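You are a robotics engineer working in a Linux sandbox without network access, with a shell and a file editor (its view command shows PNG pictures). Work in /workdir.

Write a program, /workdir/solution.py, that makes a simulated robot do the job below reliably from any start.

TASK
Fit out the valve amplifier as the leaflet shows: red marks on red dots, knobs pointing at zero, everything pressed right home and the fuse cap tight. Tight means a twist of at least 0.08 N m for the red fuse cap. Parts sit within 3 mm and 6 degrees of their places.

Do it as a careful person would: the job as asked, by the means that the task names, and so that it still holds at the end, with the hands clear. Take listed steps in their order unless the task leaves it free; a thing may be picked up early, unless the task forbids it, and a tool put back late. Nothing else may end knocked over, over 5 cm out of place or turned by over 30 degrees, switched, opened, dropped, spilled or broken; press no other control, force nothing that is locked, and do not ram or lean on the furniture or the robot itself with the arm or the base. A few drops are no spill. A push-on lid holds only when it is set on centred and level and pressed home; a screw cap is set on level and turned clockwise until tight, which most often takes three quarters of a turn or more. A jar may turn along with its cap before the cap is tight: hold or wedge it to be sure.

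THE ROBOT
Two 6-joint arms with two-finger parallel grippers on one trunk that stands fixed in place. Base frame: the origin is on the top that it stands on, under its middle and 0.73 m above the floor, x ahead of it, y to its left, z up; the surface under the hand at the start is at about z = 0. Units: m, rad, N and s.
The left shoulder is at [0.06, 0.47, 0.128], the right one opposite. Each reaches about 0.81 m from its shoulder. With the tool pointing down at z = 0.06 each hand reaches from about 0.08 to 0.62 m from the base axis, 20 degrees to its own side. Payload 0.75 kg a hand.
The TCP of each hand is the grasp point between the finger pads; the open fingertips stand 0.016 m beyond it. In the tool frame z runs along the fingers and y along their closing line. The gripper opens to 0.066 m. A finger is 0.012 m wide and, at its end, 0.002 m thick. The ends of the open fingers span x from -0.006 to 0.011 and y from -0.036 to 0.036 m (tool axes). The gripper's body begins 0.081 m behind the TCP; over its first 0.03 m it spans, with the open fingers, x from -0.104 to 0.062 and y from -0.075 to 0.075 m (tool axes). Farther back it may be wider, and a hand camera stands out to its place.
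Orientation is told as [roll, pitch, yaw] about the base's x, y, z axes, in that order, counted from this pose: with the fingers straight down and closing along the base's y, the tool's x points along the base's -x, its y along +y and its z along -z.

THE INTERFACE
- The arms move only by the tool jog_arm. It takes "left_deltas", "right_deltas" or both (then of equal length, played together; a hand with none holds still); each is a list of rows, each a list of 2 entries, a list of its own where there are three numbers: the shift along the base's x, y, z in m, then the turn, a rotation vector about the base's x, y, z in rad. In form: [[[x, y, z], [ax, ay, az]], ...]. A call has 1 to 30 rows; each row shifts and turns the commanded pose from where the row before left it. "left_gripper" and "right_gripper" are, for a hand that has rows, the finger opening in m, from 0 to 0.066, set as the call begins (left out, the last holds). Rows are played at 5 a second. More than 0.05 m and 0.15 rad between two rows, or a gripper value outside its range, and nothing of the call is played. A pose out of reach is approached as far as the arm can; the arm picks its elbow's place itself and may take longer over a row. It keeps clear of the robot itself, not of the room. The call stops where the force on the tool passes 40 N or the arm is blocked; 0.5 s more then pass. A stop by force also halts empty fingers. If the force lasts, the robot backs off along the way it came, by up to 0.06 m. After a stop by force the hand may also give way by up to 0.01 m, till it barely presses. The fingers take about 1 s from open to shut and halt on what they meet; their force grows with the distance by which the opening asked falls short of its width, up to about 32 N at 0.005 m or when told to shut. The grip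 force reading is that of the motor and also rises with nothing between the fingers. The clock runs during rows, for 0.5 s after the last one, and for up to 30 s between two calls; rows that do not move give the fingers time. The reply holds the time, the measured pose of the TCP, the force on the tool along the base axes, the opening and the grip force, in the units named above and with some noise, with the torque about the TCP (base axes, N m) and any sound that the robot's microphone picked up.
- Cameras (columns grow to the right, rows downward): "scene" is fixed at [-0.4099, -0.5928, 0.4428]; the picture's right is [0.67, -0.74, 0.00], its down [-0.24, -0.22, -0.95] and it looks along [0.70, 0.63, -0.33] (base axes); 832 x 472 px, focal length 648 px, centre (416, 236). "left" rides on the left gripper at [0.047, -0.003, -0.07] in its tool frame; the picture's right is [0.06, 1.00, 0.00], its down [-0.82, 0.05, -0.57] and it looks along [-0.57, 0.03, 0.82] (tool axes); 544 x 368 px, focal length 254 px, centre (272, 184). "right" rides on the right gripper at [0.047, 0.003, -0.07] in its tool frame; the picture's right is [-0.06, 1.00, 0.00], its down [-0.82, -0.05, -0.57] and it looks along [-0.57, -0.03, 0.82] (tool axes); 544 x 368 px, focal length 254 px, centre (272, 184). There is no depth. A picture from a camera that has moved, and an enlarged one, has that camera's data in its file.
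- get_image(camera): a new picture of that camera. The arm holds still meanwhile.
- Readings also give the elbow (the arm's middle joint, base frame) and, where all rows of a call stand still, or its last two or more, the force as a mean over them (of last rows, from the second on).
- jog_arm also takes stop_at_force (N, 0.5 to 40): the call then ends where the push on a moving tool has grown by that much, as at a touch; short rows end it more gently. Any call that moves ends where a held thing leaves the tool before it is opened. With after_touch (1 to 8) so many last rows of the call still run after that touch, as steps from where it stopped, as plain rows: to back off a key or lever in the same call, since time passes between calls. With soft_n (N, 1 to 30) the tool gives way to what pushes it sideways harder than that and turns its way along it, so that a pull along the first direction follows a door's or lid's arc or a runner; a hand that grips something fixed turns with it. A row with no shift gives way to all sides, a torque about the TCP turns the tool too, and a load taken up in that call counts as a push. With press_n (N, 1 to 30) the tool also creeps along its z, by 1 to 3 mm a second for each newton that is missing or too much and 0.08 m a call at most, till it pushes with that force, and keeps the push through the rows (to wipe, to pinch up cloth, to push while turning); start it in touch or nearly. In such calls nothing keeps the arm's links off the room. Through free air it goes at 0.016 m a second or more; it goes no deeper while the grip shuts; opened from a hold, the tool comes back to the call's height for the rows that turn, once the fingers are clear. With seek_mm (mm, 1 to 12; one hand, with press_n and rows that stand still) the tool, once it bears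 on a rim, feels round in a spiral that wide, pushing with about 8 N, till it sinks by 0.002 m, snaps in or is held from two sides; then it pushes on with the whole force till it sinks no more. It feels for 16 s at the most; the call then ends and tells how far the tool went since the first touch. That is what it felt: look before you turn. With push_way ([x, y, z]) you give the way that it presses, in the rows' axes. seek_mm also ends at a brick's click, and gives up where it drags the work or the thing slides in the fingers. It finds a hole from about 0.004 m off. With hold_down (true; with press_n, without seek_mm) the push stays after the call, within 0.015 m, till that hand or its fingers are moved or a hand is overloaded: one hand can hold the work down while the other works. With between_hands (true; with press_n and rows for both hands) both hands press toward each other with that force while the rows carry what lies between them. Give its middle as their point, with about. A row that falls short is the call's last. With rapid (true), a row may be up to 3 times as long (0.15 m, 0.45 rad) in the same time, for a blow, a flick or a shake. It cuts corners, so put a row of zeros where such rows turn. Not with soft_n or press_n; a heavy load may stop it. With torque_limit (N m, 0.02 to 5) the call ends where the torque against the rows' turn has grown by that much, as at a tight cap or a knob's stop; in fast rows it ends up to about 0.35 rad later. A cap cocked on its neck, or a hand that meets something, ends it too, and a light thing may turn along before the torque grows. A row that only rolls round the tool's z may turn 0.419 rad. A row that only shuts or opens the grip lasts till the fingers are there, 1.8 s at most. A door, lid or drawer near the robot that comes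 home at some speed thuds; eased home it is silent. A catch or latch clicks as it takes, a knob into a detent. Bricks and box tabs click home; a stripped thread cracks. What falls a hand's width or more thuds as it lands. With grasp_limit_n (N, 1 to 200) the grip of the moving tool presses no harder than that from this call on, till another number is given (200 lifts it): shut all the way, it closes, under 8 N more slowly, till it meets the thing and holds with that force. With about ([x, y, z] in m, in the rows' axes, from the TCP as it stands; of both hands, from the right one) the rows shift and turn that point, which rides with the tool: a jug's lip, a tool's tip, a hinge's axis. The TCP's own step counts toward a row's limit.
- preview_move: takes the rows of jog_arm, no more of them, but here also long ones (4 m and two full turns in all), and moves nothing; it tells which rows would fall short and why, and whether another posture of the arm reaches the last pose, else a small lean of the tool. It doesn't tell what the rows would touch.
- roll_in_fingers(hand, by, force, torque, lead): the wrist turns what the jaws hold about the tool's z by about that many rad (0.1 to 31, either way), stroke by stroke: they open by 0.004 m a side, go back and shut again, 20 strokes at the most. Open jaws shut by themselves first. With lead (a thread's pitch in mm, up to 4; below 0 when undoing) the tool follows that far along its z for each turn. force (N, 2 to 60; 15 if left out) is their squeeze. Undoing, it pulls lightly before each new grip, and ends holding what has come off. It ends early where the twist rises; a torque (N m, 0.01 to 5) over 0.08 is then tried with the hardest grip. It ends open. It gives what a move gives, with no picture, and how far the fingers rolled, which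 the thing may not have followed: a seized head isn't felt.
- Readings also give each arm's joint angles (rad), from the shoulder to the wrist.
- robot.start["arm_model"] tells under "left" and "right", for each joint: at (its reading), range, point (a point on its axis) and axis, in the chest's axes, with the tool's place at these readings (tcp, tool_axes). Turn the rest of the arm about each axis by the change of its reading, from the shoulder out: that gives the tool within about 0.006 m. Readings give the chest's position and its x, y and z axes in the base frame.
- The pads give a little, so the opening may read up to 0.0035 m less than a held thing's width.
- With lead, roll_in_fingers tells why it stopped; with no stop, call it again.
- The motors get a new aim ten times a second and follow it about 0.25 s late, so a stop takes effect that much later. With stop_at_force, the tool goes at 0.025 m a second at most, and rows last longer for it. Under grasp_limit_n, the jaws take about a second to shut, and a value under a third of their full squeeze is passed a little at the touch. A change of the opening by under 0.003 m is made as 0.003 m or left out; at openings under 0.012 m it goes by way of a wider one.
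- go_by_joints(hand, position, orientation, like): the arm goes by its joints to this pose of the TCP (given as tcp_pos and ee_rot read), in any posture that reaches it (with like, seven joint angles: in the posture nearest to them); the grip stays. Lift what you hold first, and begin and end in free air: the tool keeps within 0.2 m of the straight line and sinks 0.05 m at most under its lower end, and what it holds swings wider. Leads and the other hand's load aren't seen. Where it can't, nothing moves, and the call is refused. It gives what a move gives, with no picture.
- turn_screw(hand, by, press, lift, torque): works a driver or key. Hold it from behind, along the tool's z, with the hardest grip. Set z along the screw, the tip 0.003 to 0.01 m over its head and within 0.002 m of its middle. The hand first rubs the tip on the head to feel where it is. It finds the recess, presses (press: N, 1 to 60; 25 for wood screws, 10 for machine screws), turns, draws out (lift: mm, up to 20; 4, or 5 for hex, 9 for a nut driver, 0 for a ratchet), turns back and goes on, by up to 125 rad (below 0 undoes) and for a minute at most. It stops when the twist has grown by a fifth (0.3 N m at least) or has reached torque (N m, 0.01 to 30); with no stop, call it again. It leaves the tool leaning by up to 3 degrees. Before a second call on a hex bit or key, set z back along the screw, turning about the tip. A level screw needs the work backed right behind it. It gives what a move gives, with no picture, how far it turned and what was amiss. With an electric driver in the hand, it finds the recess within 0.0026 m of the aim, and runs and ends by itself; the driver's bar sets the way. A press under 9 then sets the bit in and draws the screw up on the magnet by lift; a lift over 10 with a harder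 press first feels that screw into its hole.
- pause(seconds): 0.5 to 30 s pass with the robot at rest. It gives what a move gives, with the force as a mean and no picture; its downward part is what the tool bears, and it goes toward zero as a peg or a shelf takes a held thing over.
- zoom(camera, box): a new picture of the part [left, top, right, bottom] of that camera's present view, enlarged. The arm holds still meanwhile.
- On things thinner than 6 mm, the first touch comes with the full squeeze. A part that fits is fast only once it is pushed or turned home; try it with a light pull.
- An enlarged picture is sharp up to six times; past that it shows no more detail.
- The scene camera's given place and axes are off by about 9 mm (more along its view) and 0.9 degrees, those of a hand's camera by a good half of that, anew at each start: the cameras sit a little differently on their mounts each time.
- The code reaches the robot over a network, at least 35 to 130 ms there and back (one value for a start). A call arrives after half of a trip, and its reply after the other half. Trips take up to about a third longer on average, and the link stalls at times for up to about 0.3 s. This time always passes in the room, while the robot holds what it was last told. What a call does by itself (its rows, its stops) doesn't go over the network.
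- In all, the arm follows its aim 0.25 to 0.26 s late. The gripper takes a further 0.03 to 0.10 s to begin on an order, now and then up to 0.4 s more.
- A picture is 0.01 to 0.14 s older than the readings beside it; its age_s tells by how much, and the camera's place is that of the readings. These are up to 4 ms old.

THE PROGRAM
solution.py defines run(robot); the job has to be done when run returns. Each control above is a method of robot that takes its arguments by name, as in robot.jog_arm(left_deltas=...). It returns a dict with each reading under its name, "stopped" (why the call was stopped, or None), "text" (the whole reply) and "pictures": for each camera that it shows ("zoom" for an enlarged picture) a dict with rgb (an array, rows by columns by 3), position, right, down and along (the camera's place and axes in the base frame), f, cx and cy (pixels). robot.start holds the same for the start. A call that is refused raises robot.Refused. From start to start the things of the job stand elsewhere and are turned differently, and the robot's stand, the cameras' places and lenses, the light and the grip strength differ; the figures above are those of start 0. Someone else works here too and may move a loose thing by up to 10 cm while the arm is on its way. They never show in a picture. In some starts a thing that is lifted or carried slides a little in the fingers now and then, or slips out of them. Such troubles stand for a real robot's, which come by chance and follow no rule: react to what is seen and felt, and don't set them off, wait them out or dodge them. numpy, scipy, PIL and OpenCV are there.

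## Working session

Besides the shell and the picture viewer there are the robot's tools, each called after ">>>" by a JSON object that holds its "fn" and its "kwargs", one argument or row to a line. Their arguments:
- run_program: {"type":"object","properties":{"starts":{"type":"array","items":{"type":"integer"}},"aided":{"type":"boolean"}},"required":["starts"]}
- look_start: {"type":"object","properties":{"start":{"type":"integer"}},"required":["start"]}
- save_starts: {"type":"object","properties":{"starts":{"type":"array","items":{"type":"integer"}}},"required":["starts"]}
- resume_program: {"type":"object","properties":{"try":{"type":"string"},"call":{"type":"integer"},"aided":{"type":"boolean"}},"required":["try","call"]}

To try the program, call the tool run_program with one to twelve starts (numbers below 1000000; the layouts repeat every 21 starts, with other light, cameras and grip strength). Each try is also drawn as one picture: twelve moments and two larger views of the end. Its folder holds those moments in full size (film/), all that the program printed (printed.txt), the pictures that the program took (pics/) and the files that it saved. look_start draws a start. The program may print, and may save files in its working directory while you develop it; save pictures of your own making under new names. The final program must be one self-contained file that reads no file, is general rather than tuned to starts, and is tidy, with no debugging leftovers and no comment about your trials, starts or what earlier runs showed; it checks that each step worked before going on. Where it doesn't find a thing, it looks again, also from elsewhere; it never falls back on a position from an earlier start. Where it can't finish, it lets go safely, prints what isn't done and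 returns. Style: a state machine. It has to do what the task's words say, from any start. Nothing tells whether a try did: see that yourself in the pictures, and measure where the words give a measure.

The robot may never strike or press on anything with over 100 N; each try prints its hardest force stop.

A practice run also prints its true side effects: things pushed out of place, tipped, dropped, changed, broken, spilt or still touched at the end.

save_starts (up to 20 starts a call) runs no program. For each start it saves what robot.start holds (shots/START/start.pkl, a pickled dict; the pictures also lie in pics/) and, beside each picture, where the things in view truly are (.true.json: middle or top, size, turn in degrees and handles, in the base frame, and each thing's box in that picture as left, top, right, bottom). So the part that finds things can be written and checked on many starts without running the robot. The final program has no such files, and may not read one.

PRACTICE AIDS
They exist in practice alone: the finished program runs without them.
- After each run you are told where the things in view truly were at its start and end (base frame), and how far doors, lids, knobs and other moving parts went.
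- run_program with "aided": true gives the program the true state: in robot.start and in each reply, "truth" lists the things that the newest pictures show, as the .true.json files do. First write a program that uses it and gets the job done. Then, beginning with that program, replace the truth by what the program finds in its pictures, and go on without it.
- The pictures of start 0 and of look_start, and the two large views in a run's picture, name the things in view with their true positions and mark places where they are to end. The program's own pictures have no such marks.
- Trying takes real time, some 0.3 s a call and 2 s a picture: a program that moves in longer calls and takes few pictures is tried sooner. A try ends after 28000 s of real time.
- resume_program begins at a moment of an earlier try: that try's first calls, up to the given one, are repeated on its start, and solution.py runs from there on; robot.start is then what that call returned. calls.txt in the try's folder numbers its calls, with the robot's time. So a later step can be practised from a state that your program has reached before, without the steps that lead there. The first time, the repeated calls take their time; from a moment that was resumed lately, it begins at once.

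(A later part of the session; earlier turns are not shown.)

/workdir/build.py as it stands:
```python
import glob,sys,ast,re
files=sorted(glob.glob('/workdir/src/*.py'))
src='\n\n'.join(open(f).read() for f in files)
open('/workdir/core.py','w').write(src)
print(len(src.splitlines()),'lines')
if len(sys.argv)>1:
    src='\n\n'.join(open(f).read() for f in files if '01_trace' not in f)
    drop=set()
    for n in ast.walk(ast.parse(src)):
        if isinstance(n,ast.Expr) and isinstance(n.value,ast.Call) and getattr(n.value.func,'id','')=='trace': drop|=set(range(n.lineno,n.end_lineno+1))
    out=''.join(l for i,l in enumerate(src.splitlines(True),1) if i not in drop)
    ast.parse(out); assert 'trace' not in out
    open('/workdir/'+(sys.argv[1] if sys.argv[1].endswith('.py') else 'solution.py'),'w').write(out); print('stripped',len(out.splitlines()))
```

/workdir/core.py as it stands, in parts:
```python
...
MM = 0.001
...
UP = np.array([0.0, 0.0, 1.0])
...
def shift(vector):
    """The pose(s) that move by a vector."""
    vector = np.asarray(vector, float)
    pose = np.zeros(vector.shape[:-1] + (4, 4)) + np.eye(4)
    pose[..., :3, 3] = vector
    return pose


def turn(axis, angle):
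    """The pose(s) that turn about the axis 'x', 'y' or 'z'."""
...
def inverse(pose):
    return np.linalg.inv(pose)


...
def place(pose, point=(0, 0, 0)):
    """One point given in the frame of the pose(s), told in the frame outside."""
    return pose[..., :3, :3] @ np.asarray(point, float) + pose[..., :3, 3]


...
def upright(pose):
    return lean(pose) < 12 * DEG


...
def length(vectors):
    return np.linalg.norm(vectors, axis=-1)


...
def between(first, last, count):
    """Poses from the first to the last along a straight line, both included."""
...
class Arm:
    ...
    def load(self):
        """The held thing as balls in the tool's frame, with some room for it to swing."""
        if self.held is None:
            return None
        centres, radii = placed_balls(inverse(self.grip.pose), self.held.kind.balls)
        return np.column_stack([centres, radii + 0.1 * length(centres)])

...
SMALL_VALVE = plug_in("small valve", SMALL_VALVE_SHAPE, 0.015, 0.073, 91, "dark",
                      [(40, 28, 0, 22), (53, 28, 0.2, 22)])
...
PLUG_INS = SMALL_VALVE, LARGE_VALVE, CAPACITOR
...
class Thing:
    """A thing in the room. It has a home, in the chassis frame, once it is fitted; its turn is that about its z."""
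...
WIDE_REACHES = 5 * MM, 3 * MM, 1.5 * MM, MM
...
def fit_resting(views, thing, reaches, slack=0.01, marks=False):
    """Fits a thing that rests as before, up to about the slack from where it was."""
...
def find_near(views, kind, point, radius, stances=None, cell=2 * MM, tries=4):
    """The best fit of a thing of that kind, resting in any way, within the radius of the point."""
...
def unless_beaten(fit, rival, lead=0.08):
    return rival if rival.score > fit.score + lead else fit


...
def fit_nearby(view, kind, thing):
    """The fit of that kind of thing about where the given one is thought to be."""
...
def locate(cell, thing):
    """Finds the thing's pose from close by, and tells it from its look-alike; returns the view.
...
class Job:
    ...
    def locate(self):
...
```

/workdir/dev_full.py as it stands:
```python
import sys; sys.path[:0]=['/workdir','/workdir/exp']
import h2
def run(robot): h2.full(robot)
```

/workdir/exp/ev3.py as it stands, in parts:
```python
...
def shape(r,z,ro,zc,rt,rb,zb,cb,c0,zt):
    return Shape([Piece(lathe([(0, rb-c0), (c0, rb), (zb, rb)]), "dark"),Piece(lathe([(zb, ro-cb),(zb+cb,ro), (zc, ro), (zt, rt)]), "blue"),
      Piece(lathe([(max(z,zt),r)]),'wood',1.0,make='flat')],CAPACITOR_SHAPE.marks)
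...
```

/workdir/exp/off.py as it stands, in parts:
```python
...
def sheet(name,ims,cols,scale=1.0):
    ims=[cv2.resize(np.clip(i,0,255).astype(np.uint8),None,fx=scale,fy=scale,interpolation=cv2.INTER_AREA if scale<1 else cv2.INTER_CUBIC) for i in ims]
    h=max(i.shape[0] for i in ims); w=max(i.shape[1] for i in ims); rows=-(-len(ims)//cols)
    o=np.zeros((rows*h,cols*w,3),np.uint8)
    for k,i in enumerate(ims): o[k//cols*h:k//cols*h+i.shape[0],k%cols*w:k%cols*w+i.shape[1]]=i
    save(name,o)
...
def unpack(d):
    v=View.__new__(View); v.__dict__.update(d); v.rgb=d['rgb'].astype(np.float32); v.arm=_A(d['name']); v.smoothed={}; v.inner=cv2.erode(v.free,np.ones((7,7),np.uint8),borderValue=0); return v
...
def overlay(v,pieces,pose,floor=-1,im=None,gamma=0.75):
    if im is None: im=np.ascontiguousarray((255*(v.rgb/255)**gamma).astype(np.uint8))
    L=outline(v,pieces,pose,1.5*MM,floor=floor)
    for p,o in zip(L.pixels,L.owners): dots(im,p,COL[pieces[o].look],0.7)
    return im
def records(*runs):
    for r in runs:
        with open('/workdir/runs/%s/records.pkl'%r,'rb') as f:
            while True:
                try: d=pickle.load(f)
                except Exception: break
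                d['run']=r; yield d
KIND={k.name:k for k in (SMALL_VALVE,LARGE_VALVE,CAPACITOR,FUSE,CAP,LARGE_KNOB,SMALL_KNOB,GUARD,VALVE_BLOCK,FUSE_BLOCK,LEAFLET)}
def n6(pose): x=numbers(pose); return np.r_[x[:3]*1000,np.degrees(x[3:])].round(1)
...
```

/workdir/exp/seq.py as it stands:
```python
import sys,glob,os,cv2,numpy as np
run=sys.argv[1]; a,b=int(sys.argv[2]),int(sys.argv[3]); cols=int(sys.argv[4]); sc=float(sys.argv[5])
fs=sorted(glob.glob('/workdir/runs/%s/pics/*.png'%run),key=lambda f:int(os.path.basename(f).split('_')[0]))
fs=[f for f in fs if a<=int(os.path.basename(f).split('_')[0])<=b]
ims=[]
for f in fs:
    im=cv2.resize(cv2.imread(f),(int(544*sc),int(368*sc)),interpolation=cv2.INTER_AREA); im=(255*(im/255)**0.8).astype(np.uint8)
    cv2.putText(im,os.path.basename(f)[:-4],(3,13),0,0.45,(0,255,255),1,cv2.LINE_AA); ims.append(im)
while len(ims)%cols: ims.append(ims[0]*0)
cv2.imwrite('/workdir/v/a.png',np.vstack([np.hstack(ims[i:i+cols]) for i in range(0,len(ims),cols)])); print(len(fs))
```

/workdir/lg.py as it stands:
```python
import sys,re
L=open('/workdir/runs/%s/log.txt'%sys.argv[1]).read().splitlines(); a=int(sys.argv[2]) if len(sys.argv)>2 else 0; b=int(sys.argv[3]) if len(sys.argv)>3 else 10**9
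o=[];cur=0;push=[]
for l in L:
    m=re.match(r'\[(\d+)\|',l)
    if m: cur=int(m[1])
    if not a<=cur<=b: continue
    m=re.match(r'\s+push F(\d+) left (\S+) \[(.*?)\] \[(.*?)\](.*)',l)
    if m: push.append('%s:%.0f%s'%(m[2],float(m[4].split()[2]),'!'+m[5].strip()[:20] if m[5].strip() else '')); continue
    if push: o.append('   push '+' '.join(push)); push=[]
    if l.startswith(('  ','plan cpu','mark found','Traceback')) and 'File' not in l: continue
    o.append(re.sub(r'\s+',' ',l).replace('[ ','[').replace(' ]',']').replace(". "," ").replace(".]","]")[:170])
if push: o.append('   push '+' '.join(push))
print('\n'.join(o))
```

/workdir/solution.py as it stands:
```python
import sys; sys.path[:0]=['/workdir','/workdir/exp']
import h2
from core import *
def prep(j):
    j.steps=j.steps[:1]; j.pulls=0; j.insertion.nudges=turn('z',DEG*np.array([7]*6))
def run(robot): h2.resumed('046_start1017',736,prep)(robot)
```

```bash
cd /workdir; python3 lg.py 052_start1017 0 3000 | cut -c1-200 | head -70
```

```text
[736|1086] == ALIGN small knob cpu 1 rss 98/98
[742|1096] glimpse shift=[0.2 0 -0]
[742|1096] measure [1, 2] small knob 0.54 d [-0.2 0.1 1.8 0.1 -0.3 -1.4] marks [6, 20] ERR [-0.3 -0.3 13.2 -0 -0.2 5.6] TRUE [1 -1 13] yaw 5 tilt 0
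[742|1096] == PRESS small knob cpu 1 rss 108/128
   push 14.3:3 12.5:1 11.8:2 7.3:2 4.2:2 4.0:7 4.0:9 4.1:11 3.9:14 4.0:16
[753|1107] !! snap
   push 3.0:20!snap
[754|1108] == RELEASE small knob cpu 1 rss 108/128
[756|1112] == CHECK small knob cpu 1 rss 108/128
[758|1112] inspect [3, 4] small knob 0.53 d [-0.3 -0.1 0.3 -0.6 1 4.6] marks [11, 20] ERR [-0.3 -0.1 -0.1 -0.6 1 4.6] TRUE [-0 -1 0] yaw 5 tilt 0
[758|1112] == PULL_OFF small knob cpu 1 rss 109/128
[764|1125] last look [5] small knob 0.59 d [0.2 -0.1 1.9 0.5 -0.7 0] 
[768|1132] closed 20.6 gap 46 F 32.8 miss [0.5 -0.3 -0 -0.4 -0.2 -0.2]
   push 14.1:-2 14.1:-11 14.1:-12 14.1:-16
[773|1137] !! pop
   push 2.0:-2!pop -10.8:-4
[777|1141] held [6] small knob 0.58 d [0.7 -0.7 -0.8 -2.5 -2 -0.8] (slid 0.58 kept 0.47)
[777|1141] == CARRY small knob cpu 2 rss 110/129
[777|1141] place costs=[inf 0.1 inf]
[777|1141] == BRING small knob cpu 2 rss 110/129
[780|1143] held [7] small knob 0.57 d [0 0 -0.1 0 -0.1 0.1] (slid 0.60 kept 0.57)
[787|1152] measure [8, 9] small knob 0.47 d [0 -0 -0.5 0.1 -0.1 0.4] marks [11, 19] ERR [-1.1 0.6 40.1 0.5 -0 0.5] TRUE [-1 1 40] yaw 1 tilt 0
[788|1153] == ALIGN small knob cpu 3 rss 110/131
[795|1163] measure [10, 11] small knob 0.52 d [-0.1 0 -0.2 0.3 0.2 0.1] marks [13, 18] ERR [-0 -0.5 12.8 0.2 0.2 -0.1] TRUE [-0 -1 13] yaw 0 tilt 1
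[795|1163] == PRESS small knob cpu 3 rss 110/132
   push 14.5:2 13.1:1 11.5:4 10.8:3 5.1:3 4.1:2 3.8:7 3.7:13 3.7:13 3.6:18
[806|1175] !! snap
   push 2.7:18!snap
[807|1176] == RELEASE small knob cpu 3 rss 111/132
[809|1180] == CHECK small knob cpu 3 rss 111/132
[811|1180] inspect [12, 13] small knob 0.55 d [-0.1 -0 0.2 -0.5 0.1 0] marks [16, 18] ERR [-0.1 -0 -0 -0.5 0.1 0] TRUE [-0 -1 0] yaw 0 tilt 0
[811|1180] DONE small knob legs 1 snapped True presses 0 tries 0 TRUE [-0 -1 0] yaw 0 tilt 0
[811|1180] == CHOOSE cpu 4 rss 111/132
[811|1180] == FINISH cpu 4 rss 111/132
[815|1192] PRINT All parts are fitted.
[818|1192] END cpu 4 rss 132
```

```bash
cd /workdir; ls runs/048_start1027/pics | grep png | sort -n | awk -F_ '$1>=20 && $1<=400{printf "%s ",$1}'; python3 exp/seq.py 048_start1027 130 330 7 0.37
```

```text
020 024 028 031 035 039 043 050 051 056 060 064 069 073 076 082 085 089 095 098 101 104 108 111 114 120 124 127 130 133 140 143 150 153 154 158 159 161 162 170 171 175 176 194 195 201 204 208 220 221 224 227 231 240 241 245 248 252 262 263 266 267 271 274 277 280 287 291 292 315 318 323 330 334 335 338 339 342 343 350 351 357 358 362 363 369 370 389 390 396 399 45
```

View /workdir/v/a.png

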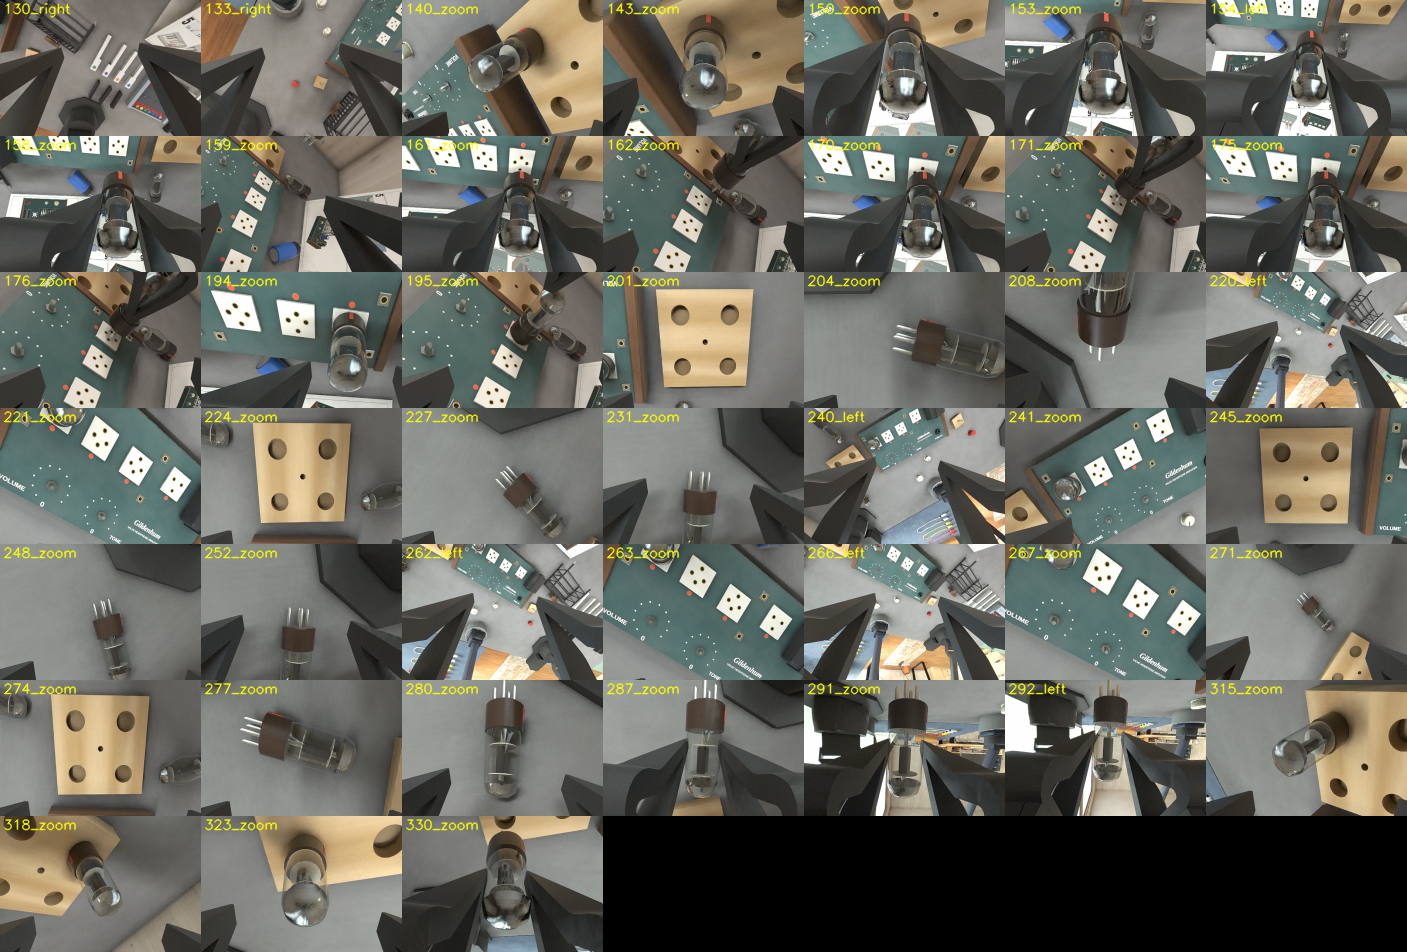

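```bash
cd /workdir; sed -n 31,44p src/62_examining.py; grep -n "GOOD_FIT =\|FAIR_FIT =\|FAINT_FIT" src/*.py | head -3; grep -n "class View" -A32 src/50_view.py; cat > exp/fl1.py <<'E'
from off import *
import core,os; core.trace=lambda *a,**k:None
import builtins; print=builtins.print
def flipped(pose):
    b=shift(place(pose,UP*0.01)); return b@turn('z',np.pi)@inverse(b)@pose
rows=[]
for p in sorted(glob.glob('/workdir/runs/04[0-6]*/records.pkl')):
    run=p.split('/')[-2]
    for r in records(run):
        if r.get('tag')=='locate' and KIND[r['kind']] in PLUG_INS and not upright(r['pose']):
            k=KIND[r['kind']]; v=unpack(r['views'][0])
            f=fit_resting([v],Thing(k,flipped(r['pose'])),(8*MM,*WIDE_REACHES[:3]))
            rows.append((r['kind'],r['score'],f.score,run,r['n']))
for k in ('small valve','large valve','capacitor'):
    a=np.array([x[1:3] for x in rows if x[0]==k]); print(k,len(a),'true',np.percentile(a[:,0],[0,10,50]),'flipped',np.percentile(a[:,1],[50,90,100]),'least lead',np.sort(a[:,0]-a[:,1])[:5])
E
cd exp; timeout 550 python3 fl1.py 2>&1 | cut -c1-200 | head
```

```text
def find_near(views, kind, point, radius, stances=None, cell=2 * MM, tries=4):
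    """The best fit of a thing of that kind, resting in any way, within the radius of the point."""
    steps = np.arange(-round(radius / cell), round(radius / cell) + 1) * cell
    shifts = plane(steps, steps, 0.0).reshape(-1, 3)
    fits = []
    for rest in stances or kind.stances:
        poses = on_table(point[0], point[1], rest.turns) @ rest.pose
        scores = sum(scan_outline(view, kind.shape.body, poses, shifts, cell, floor=rest.floor,
                                  spacing=max(1.5 * cell, kind.size / 30)) for view in views)
        fits += [(fit_resting(views, Thing(kind, guess), (2.5 * cell, 3 * MM, 1.5 * MM)), rest.odds)
                 for guess in likeliest(kind.shape, poses, shifts, scores, tries)]
    return max(fits, key=lambda entry: entry[0].score * entry[1])[0]


src/62_examining.py:5:FAINT_FIT, GOOD_FIT, FAIR_FIT, PLAIN_FIT = 0.18, 0.3, 0.35, 0.5
src/64_finding.py:52:    if fit.score <= FAINT_FIT or kind is LEAFLET:
src/64_finding.py:149:        things += [thing for thing, score in found if score >= (FAINT_FIT if thing.kind.holds else FAIR_FIT)]
16:class View:
17-    """A hand camera's picture, the pose of that camera, and where the picture is of use."""
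18-
19-    def __init__(self, picture, arm):
20-        self.rgb = picture["rgb"].astype(np.float32)
21-        self.focal = picture["f"]
22-        self.centre = np.array([picture["cx"], picture["cy"]]) - 0.5
23-        self.size = np.array(self.rgb.shape[1::-1])
24-        self.arm, self.motors = arm, arm.read_joints()
25-        self.tool = arm.tool
26-        self.pose = self.tool @ arm.mount
27-        self.smoothed = {}
28-        self.free = np.ones(self.rgb.shape[:2], np.uint8)
29-        # A thin part shows between the fingers right up to the pads.
30-        self.blot(finger_corners(self.tool, max(arm.opening, 0.013)))
31-
32-    def blot(self, bodies):
33-        """Leaves out what the bodies, each given by its corners, cover."""
34-        self.free = self.free.copy()
35-        for corners in bodies:
36-            if ((corners - place(self.pose)) @ self.pose[:3, 2]).max() > 0.02:
37-                pixels = np.clip(self.project(corners), -2e4, 2e4)
38-                cv2.fillConvexPoly(self.free, cv2.convexHull(np.round(pixels).astype(np.int32)), 0)
39-        self.inner = cv2.erode(self.free, np.ones((7, 7), np.uint8), borderValue=0)
40-
41-    def without(self, bodies):
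42-        view = copy.copy(self)
43-        view.blot(bodies)
44-        return view
45-
46-    def taken_from(self, pose):
47-        view = copy.copy(self)
48-        view.pose = pose
small valve 50 true [0.2  0.47 0.56] flipped [0.38 0.42 0.44] least lead [-0.1  -0.02  0.03  0.05  0.08]
large valve 26 true [0.45 0.49 0.55] flipped [0.25 0.34 0.42] least lead [0.13 0.13 0.13 0.14 0.24]
capacitor 54 true [0.   0.55 0.65] flipped [0.24 0.31 0.38] least lead [-0.02  0.    0.04  0.18  0.21]
```

```bash
cd /workdir; python3 - <<'E'
import sys; sys.path.insert(0,'/workdir/exp'); from ed import *
between('80_handling.py','    kept = fit_resting([view], Thing(kind, thing.pose)','def locate(cell','''    reaches = 8 * MM, *WIDE_REACHES[:3]
    kept = fit_resting([view], Thing(kind, thing.pose), reaches)
    found = find_near([view], kind, thing.middle, radius, kind.stances + kind.perches * thing.perched)
    fit = unless_beaten(found, kept, 0.06 * (not thing.perched))
    if kind not in PLUG_INS or upright(fit.pose):
        return fit
    # The dark base of a lying part fits whichever way the rest points from it.
    base = shift(place(fit.pose, UP * 0.01))
    other_way = Thing(kind, base @ turn("z", np.pi) @ inverse(base) @ fit.pose)
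    return unless_beaten(fit, fit_resting([view], other_way, reaches), 0.05)


''')
E
python3 build.py; cat > exp/fl2.py <<'E'
from off import *
import core,os; core.trace=lambda *a,**k:None
import builtins; print=builtins.print
def flipped(pose):
    b=shift(place(pose,UP*0.01)); return b@turn('z',np.pi)@inverse(b)@pose
def view_of(f):
    m=json.load(open(f[:-3]+'json')); rgb=np.array(Image.open(f).convert('RGB')); P=np.eye(4); P[:3,:3]=np.array([m['right'],m['down'],m['along']]).T; P[:3,3]=m['position']
    return unpack(dict(rgb=rgb,name='left',focal=m['f'],centre=np.array([m['cx'],m['cy']])-0.5,size=np.array(rgb.shape[1::-1]),pose=P,free=np.ones(rgb.shape[:2],np.uint8)))
ims=[]
for n in (204,227,248):
    v=view_of('/workdir/runs/048_start1027/pics/%d_zoom.png'%n)
    t=find_near([v],SMALL_VALVE,np.array([0.165,0.326,0.015]),0.03)
    w=fit_resting([v],Thing(SMALL_VALVE,flipped(t.pose)),(8*MM,*WIDE_REACHES[:3]))
    f=fit_nearby(v,SMALL_VALVE,Thing(SMALL_VALVE,w.pose))
    print(n,'true %.2f flipped %.2f new %.2f'%(t.score,w.score,f.score),n6(inverse(t.pose)@f.pose))
    ims+=[overlay(v,SMALL_VALVE.shape.body,w.pose),overlay(v,SMALL_VALVE.shape.body,f.pose)]
sheet('a.png',ims,2,0.7)
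# regression on recorded close looks
bad=n=0
for p in sorted(glob.glob('/workdir/runs/04[36]*/records.pkl')):
    for r in records(p.split('/')[-2]):
        if r.get('tag')=='locate' and KIND[r['kind']] in PLUG_INS and not upright(r['pose']):
            k=KIND[r['kind']]; v=unpack(r['views'][0]); f=fit_nearby(v,k,Thing(k,r['pose'])); n+=1
            d=length(Thing(k,f.pose).middle-Thing(k,r['pose']).middle)
            if d>0.005: print(r['run'],r['n'],r['kind'],'%.2f -> %.2f moved %.0f'%(r['score'],f.score,d*1000))
print(n)
E
cd exp; timeout 550 python3 fl2.py 2>&1 | cut -c1-200 | head -20
```

```text
3317 lines
204 true 0.63 flipped 0.37 new 0.63 [ 0.  -0.8  0.1 -0.4 -0.  -0.1]
227 true 0.51 flipped 0.37 new 0.52 [-0.  -1.   0.  -0.3  0.1 -0. ]
248 true 0.56 flipped 0.37 new 0.56 [ 0.  -0.9  0.1 -0.4 -0.   0.2]
043_start136 [57] capacitor 0.07 -> 0.07 moved 9
046_start1016 [14] small valve 0.34 -> 0.40 moved 37
046_start1020 [31] small valve 0.20 -> 0.20 moved 22
83
```

View /workdir/v/a.png

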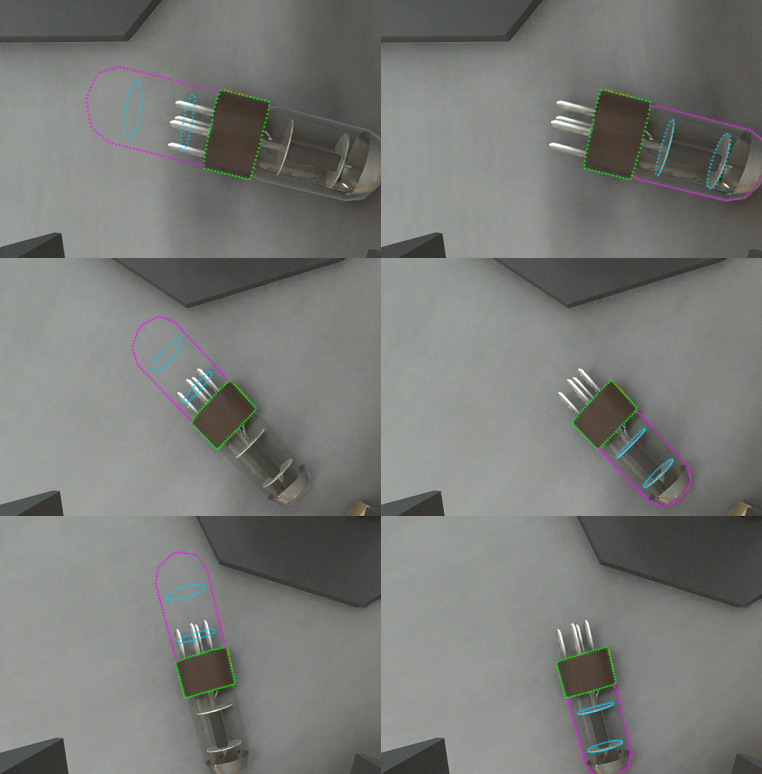

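```bash
cd /workdir; grep -n -B6 -A12 "locate \[14\]" runs/046_start1016/log.txt | cut -c1-180; ls runs/048_start1025/pics | grep png | sort -n | tail -42 | tr '\n' ' '; python3 exp/seq.py 048_start1025 925 1100 7 0.37
```

```text
14-   identify ['fuse'] [[0.57]]
15-[113|198] survey 1 12 leaflet 3; guard 2; valve block 4; fuse block 1; capacitor 2; fuse cap 1; large knob 3; small knob 1; small valve 2; small valve 37; large valve 1; fuse 2 
16-[113|198] == CHOOSE small valve cpu 69 rss 241/269
17-[113|198] == LOCATE small valve cpu 69 rss 241/269
18-[118|228] locate [13] valve block 0.73 d [-0.2  1.6 -0.7  0.2  0.   0.2] 
19-[121|230] rival score=0.305
20:[121|230] locate [14] small valve 0.34 d [-1.  -1.4 -0.3 -0.3  1.3  0. ] 
21-[121|230] mark [15] small valve 0.30 d [   0.2   -0.9   -0.1    0.4   -0.2 -156.2]  mark 0.24 30
22-[121|230] draw cost=inf options=[]
23-[121|230] == TAKE small valve cpu 72 rss 243/269
24-[121|230] SETBACK TAKE Missing the small valve cannot be taken from where it seems to be | take:3125 choose_grip:2248
25-[121|230] == RECOVER small valve cpu 72 rss 245/269
26-[121|230] == FIND_CHASSIS small valve cpu 72 rss 245/269
27-[125|239] chassis left 43 [380.   15.8  -0.    0.   -0.1 -86.8] ([0.38, 0.016, 0.048], -87.0)
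28-[125|239] == CHOOSE small valve cpu 73 rss 245/269
29-[125|239] == SURVEY small valve cpu 73 rss 245/269
30-   identify ['leaflet'] [[0.66]]
31-   identify ['guard'] [[0.72]]
32-   identify ['valve block'] [[0.65]]
855_zoom.png 874_zoom.png 878_zoom.png 884_left.png 887_left.png 888_left.png 891_zoom.png 892_zoom.png 894_zoom.png 895_zoom.png 902_zoom.png 903_zoom.png 909_zoom.png 910_zoom.png 912_zoom.png 913_zoom.png 928_zoom.png 929_zoom.png 948_right.png 949_zoom.png 954_left.png 955_left.png 958_left.png 959_left.png 962_left.png 963_zoom.png 965_left.png 966_zoom.png 972_left.png 973_zoom.png 980_left.png 981_zoom.png 987_left.png 988_zoom.png 994_left.png 995_zoom.png 1013_left.png 1014_zoom.png 1017_zoom.png 1018_zoom.png 1046_zoom.png 1047_zoom.png 26
```

View /workdir/v/a.png

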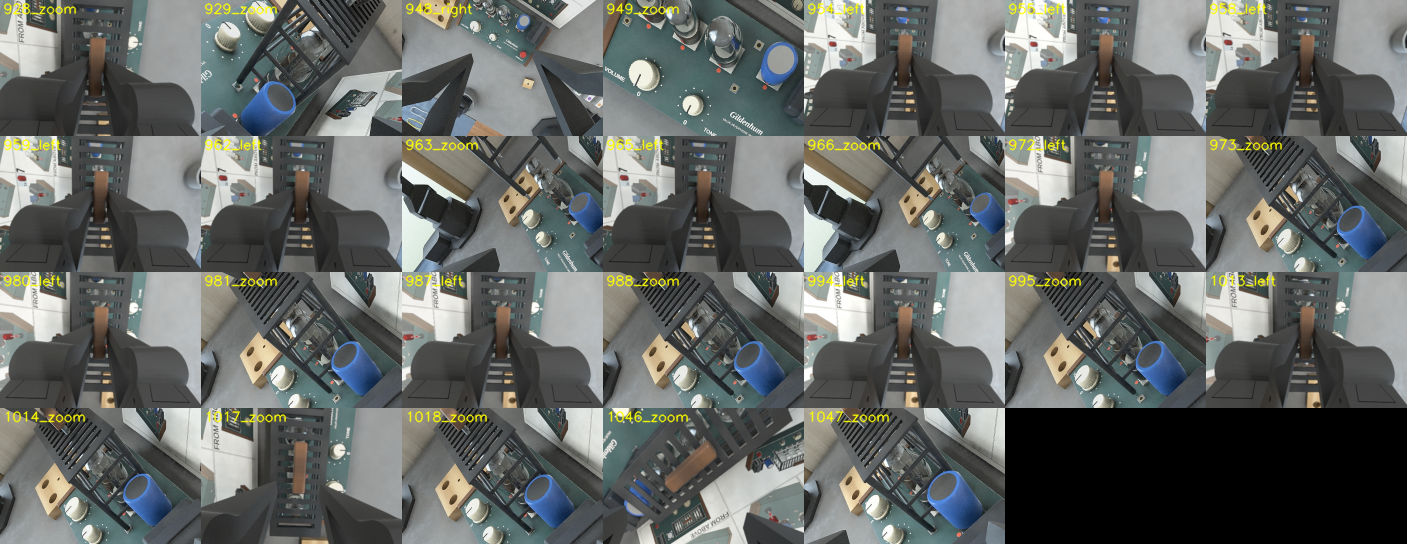

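```bash
cd /workdir; python3 exp/seq.py 048_start1025 891 929 4 0.62; sed -n '845,905p' runs/048_start1025/calls.txt | awk '{printf "%s %s %s | ", $1,$2,$4}'
```

```text
12
845 1273.5 zoom | 846 1273.6 zoom | 847 1275.3 jog_arm | 848 1277.5 jog_arm | 849 1279.7 jog_arm | 850 1282.1 jog_arm | 851 1284.3 jog_arm | 852 1284.5 zoom | 853 1284.6 zoom | 854 1286.0 jog_arm | 855 1286.1 zoom | 856 1286.2 zoom | 857 1287.4 jog_arm | 858 1288.4 jog_arm | 859 1289.5 jog_arm | 860 1290.5 jog_arm | 861 1291.5 jog_arm | 862 1292.5 jog_arm | 863 1293.5 jog_arm | 864 1294.5 jog_arm | 865 1295.5 jog_arm | 866 1296.6 jog_arm | 867 1297.6 jog_arm | 868 1298.6 jog_arm | 869 1299.6 jog_arm | 870 1301.0 jog_arm | 871 1301.1 zoom | 872 1301.2 zoom | 873 1302.4 jog_arm | 874 1303.5 jog_arm | 875 1304.7 jog_arm | 876 1305.7 jog_arm | 877 1306.7 jog_arm | 878 1307.7 jog_arm | 879 1308.7 jog_arm | 880 1309.7 jog_arm | 881 1310.8 jog_arm | 882 1312.0 jog_arm | 883 1313.2 jog_arm | 884 1315.4 jog_arm | 885 1315.5 preview_move | 886 1320.2 jog_arm | 887 1320.3 preview_move | 888 1326.9 jog_arm | 889 1328.3 jog_arm | 890 1328.4 get_image | 891 1329.5 zoom | 892 1330.6 preview_move | 893 1336.6 jog_arm | 894 1336.8 preview_move | 895 1341.5 jog_arm | 896 1341.6 get_image | 897 1341.8 get_image | 898 1342.7 preview_move | 899 1343.7 jog_arm | 900 1343.8 get_image | 901 1344.0 get_image | 902 1345.4 preview_move | 903 1350.4 jog_arm | 904 1350.5 get_image | 905 1350.6 zoom | 
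```

View /workdir/v/a.png

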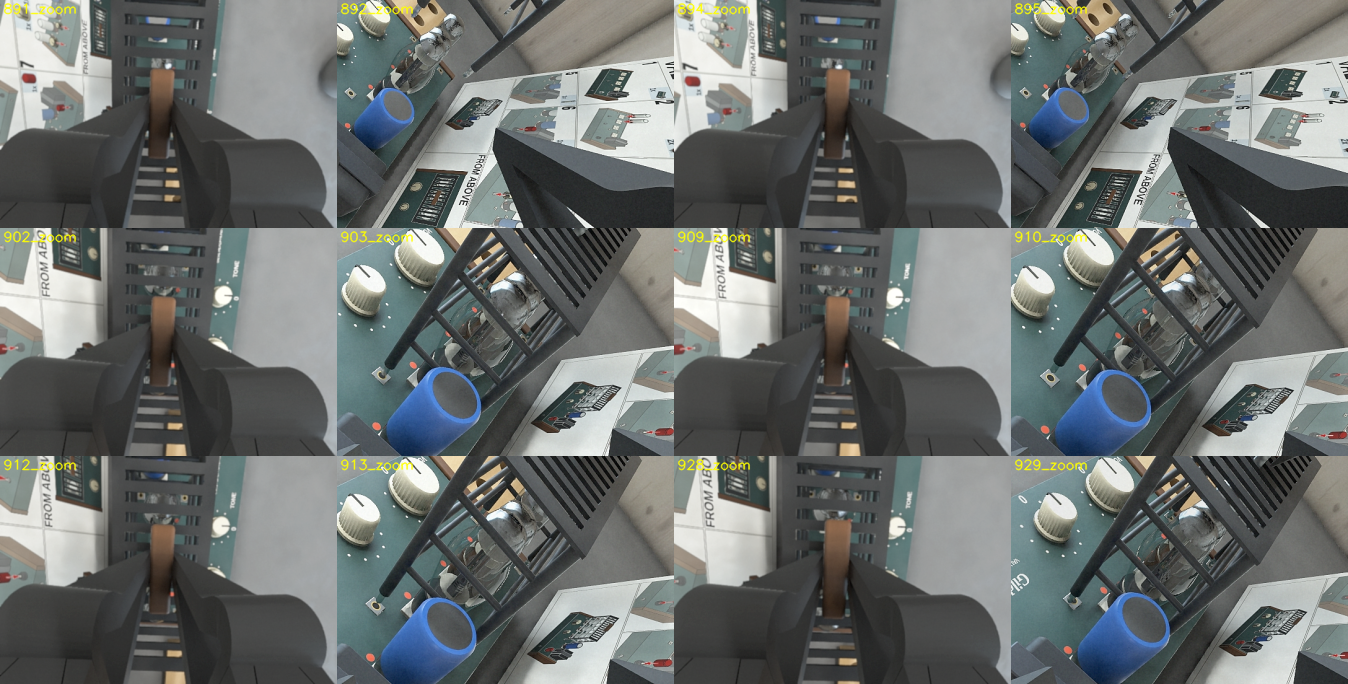

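```bash
cd /workdir; rm -f /tmp/knob*.pkl; python3 build.py x; python3 exp/lint.py | head -3; cp solution.py bak/solution_053.py; cp -r src bak/src_053; cp dev_full.py solution.py; df -h /workdir | tail -1
```

```text
3317 lines
stripped 3279
long lines 0 128
3043 print(f"{self.state.name}: {setback}")
3214 print(f"Not done: the {kind.name} stands {error[2, 3] / MM:.0f} mm proud.")
/dev/vda        252G   44G   38G  55% /
```

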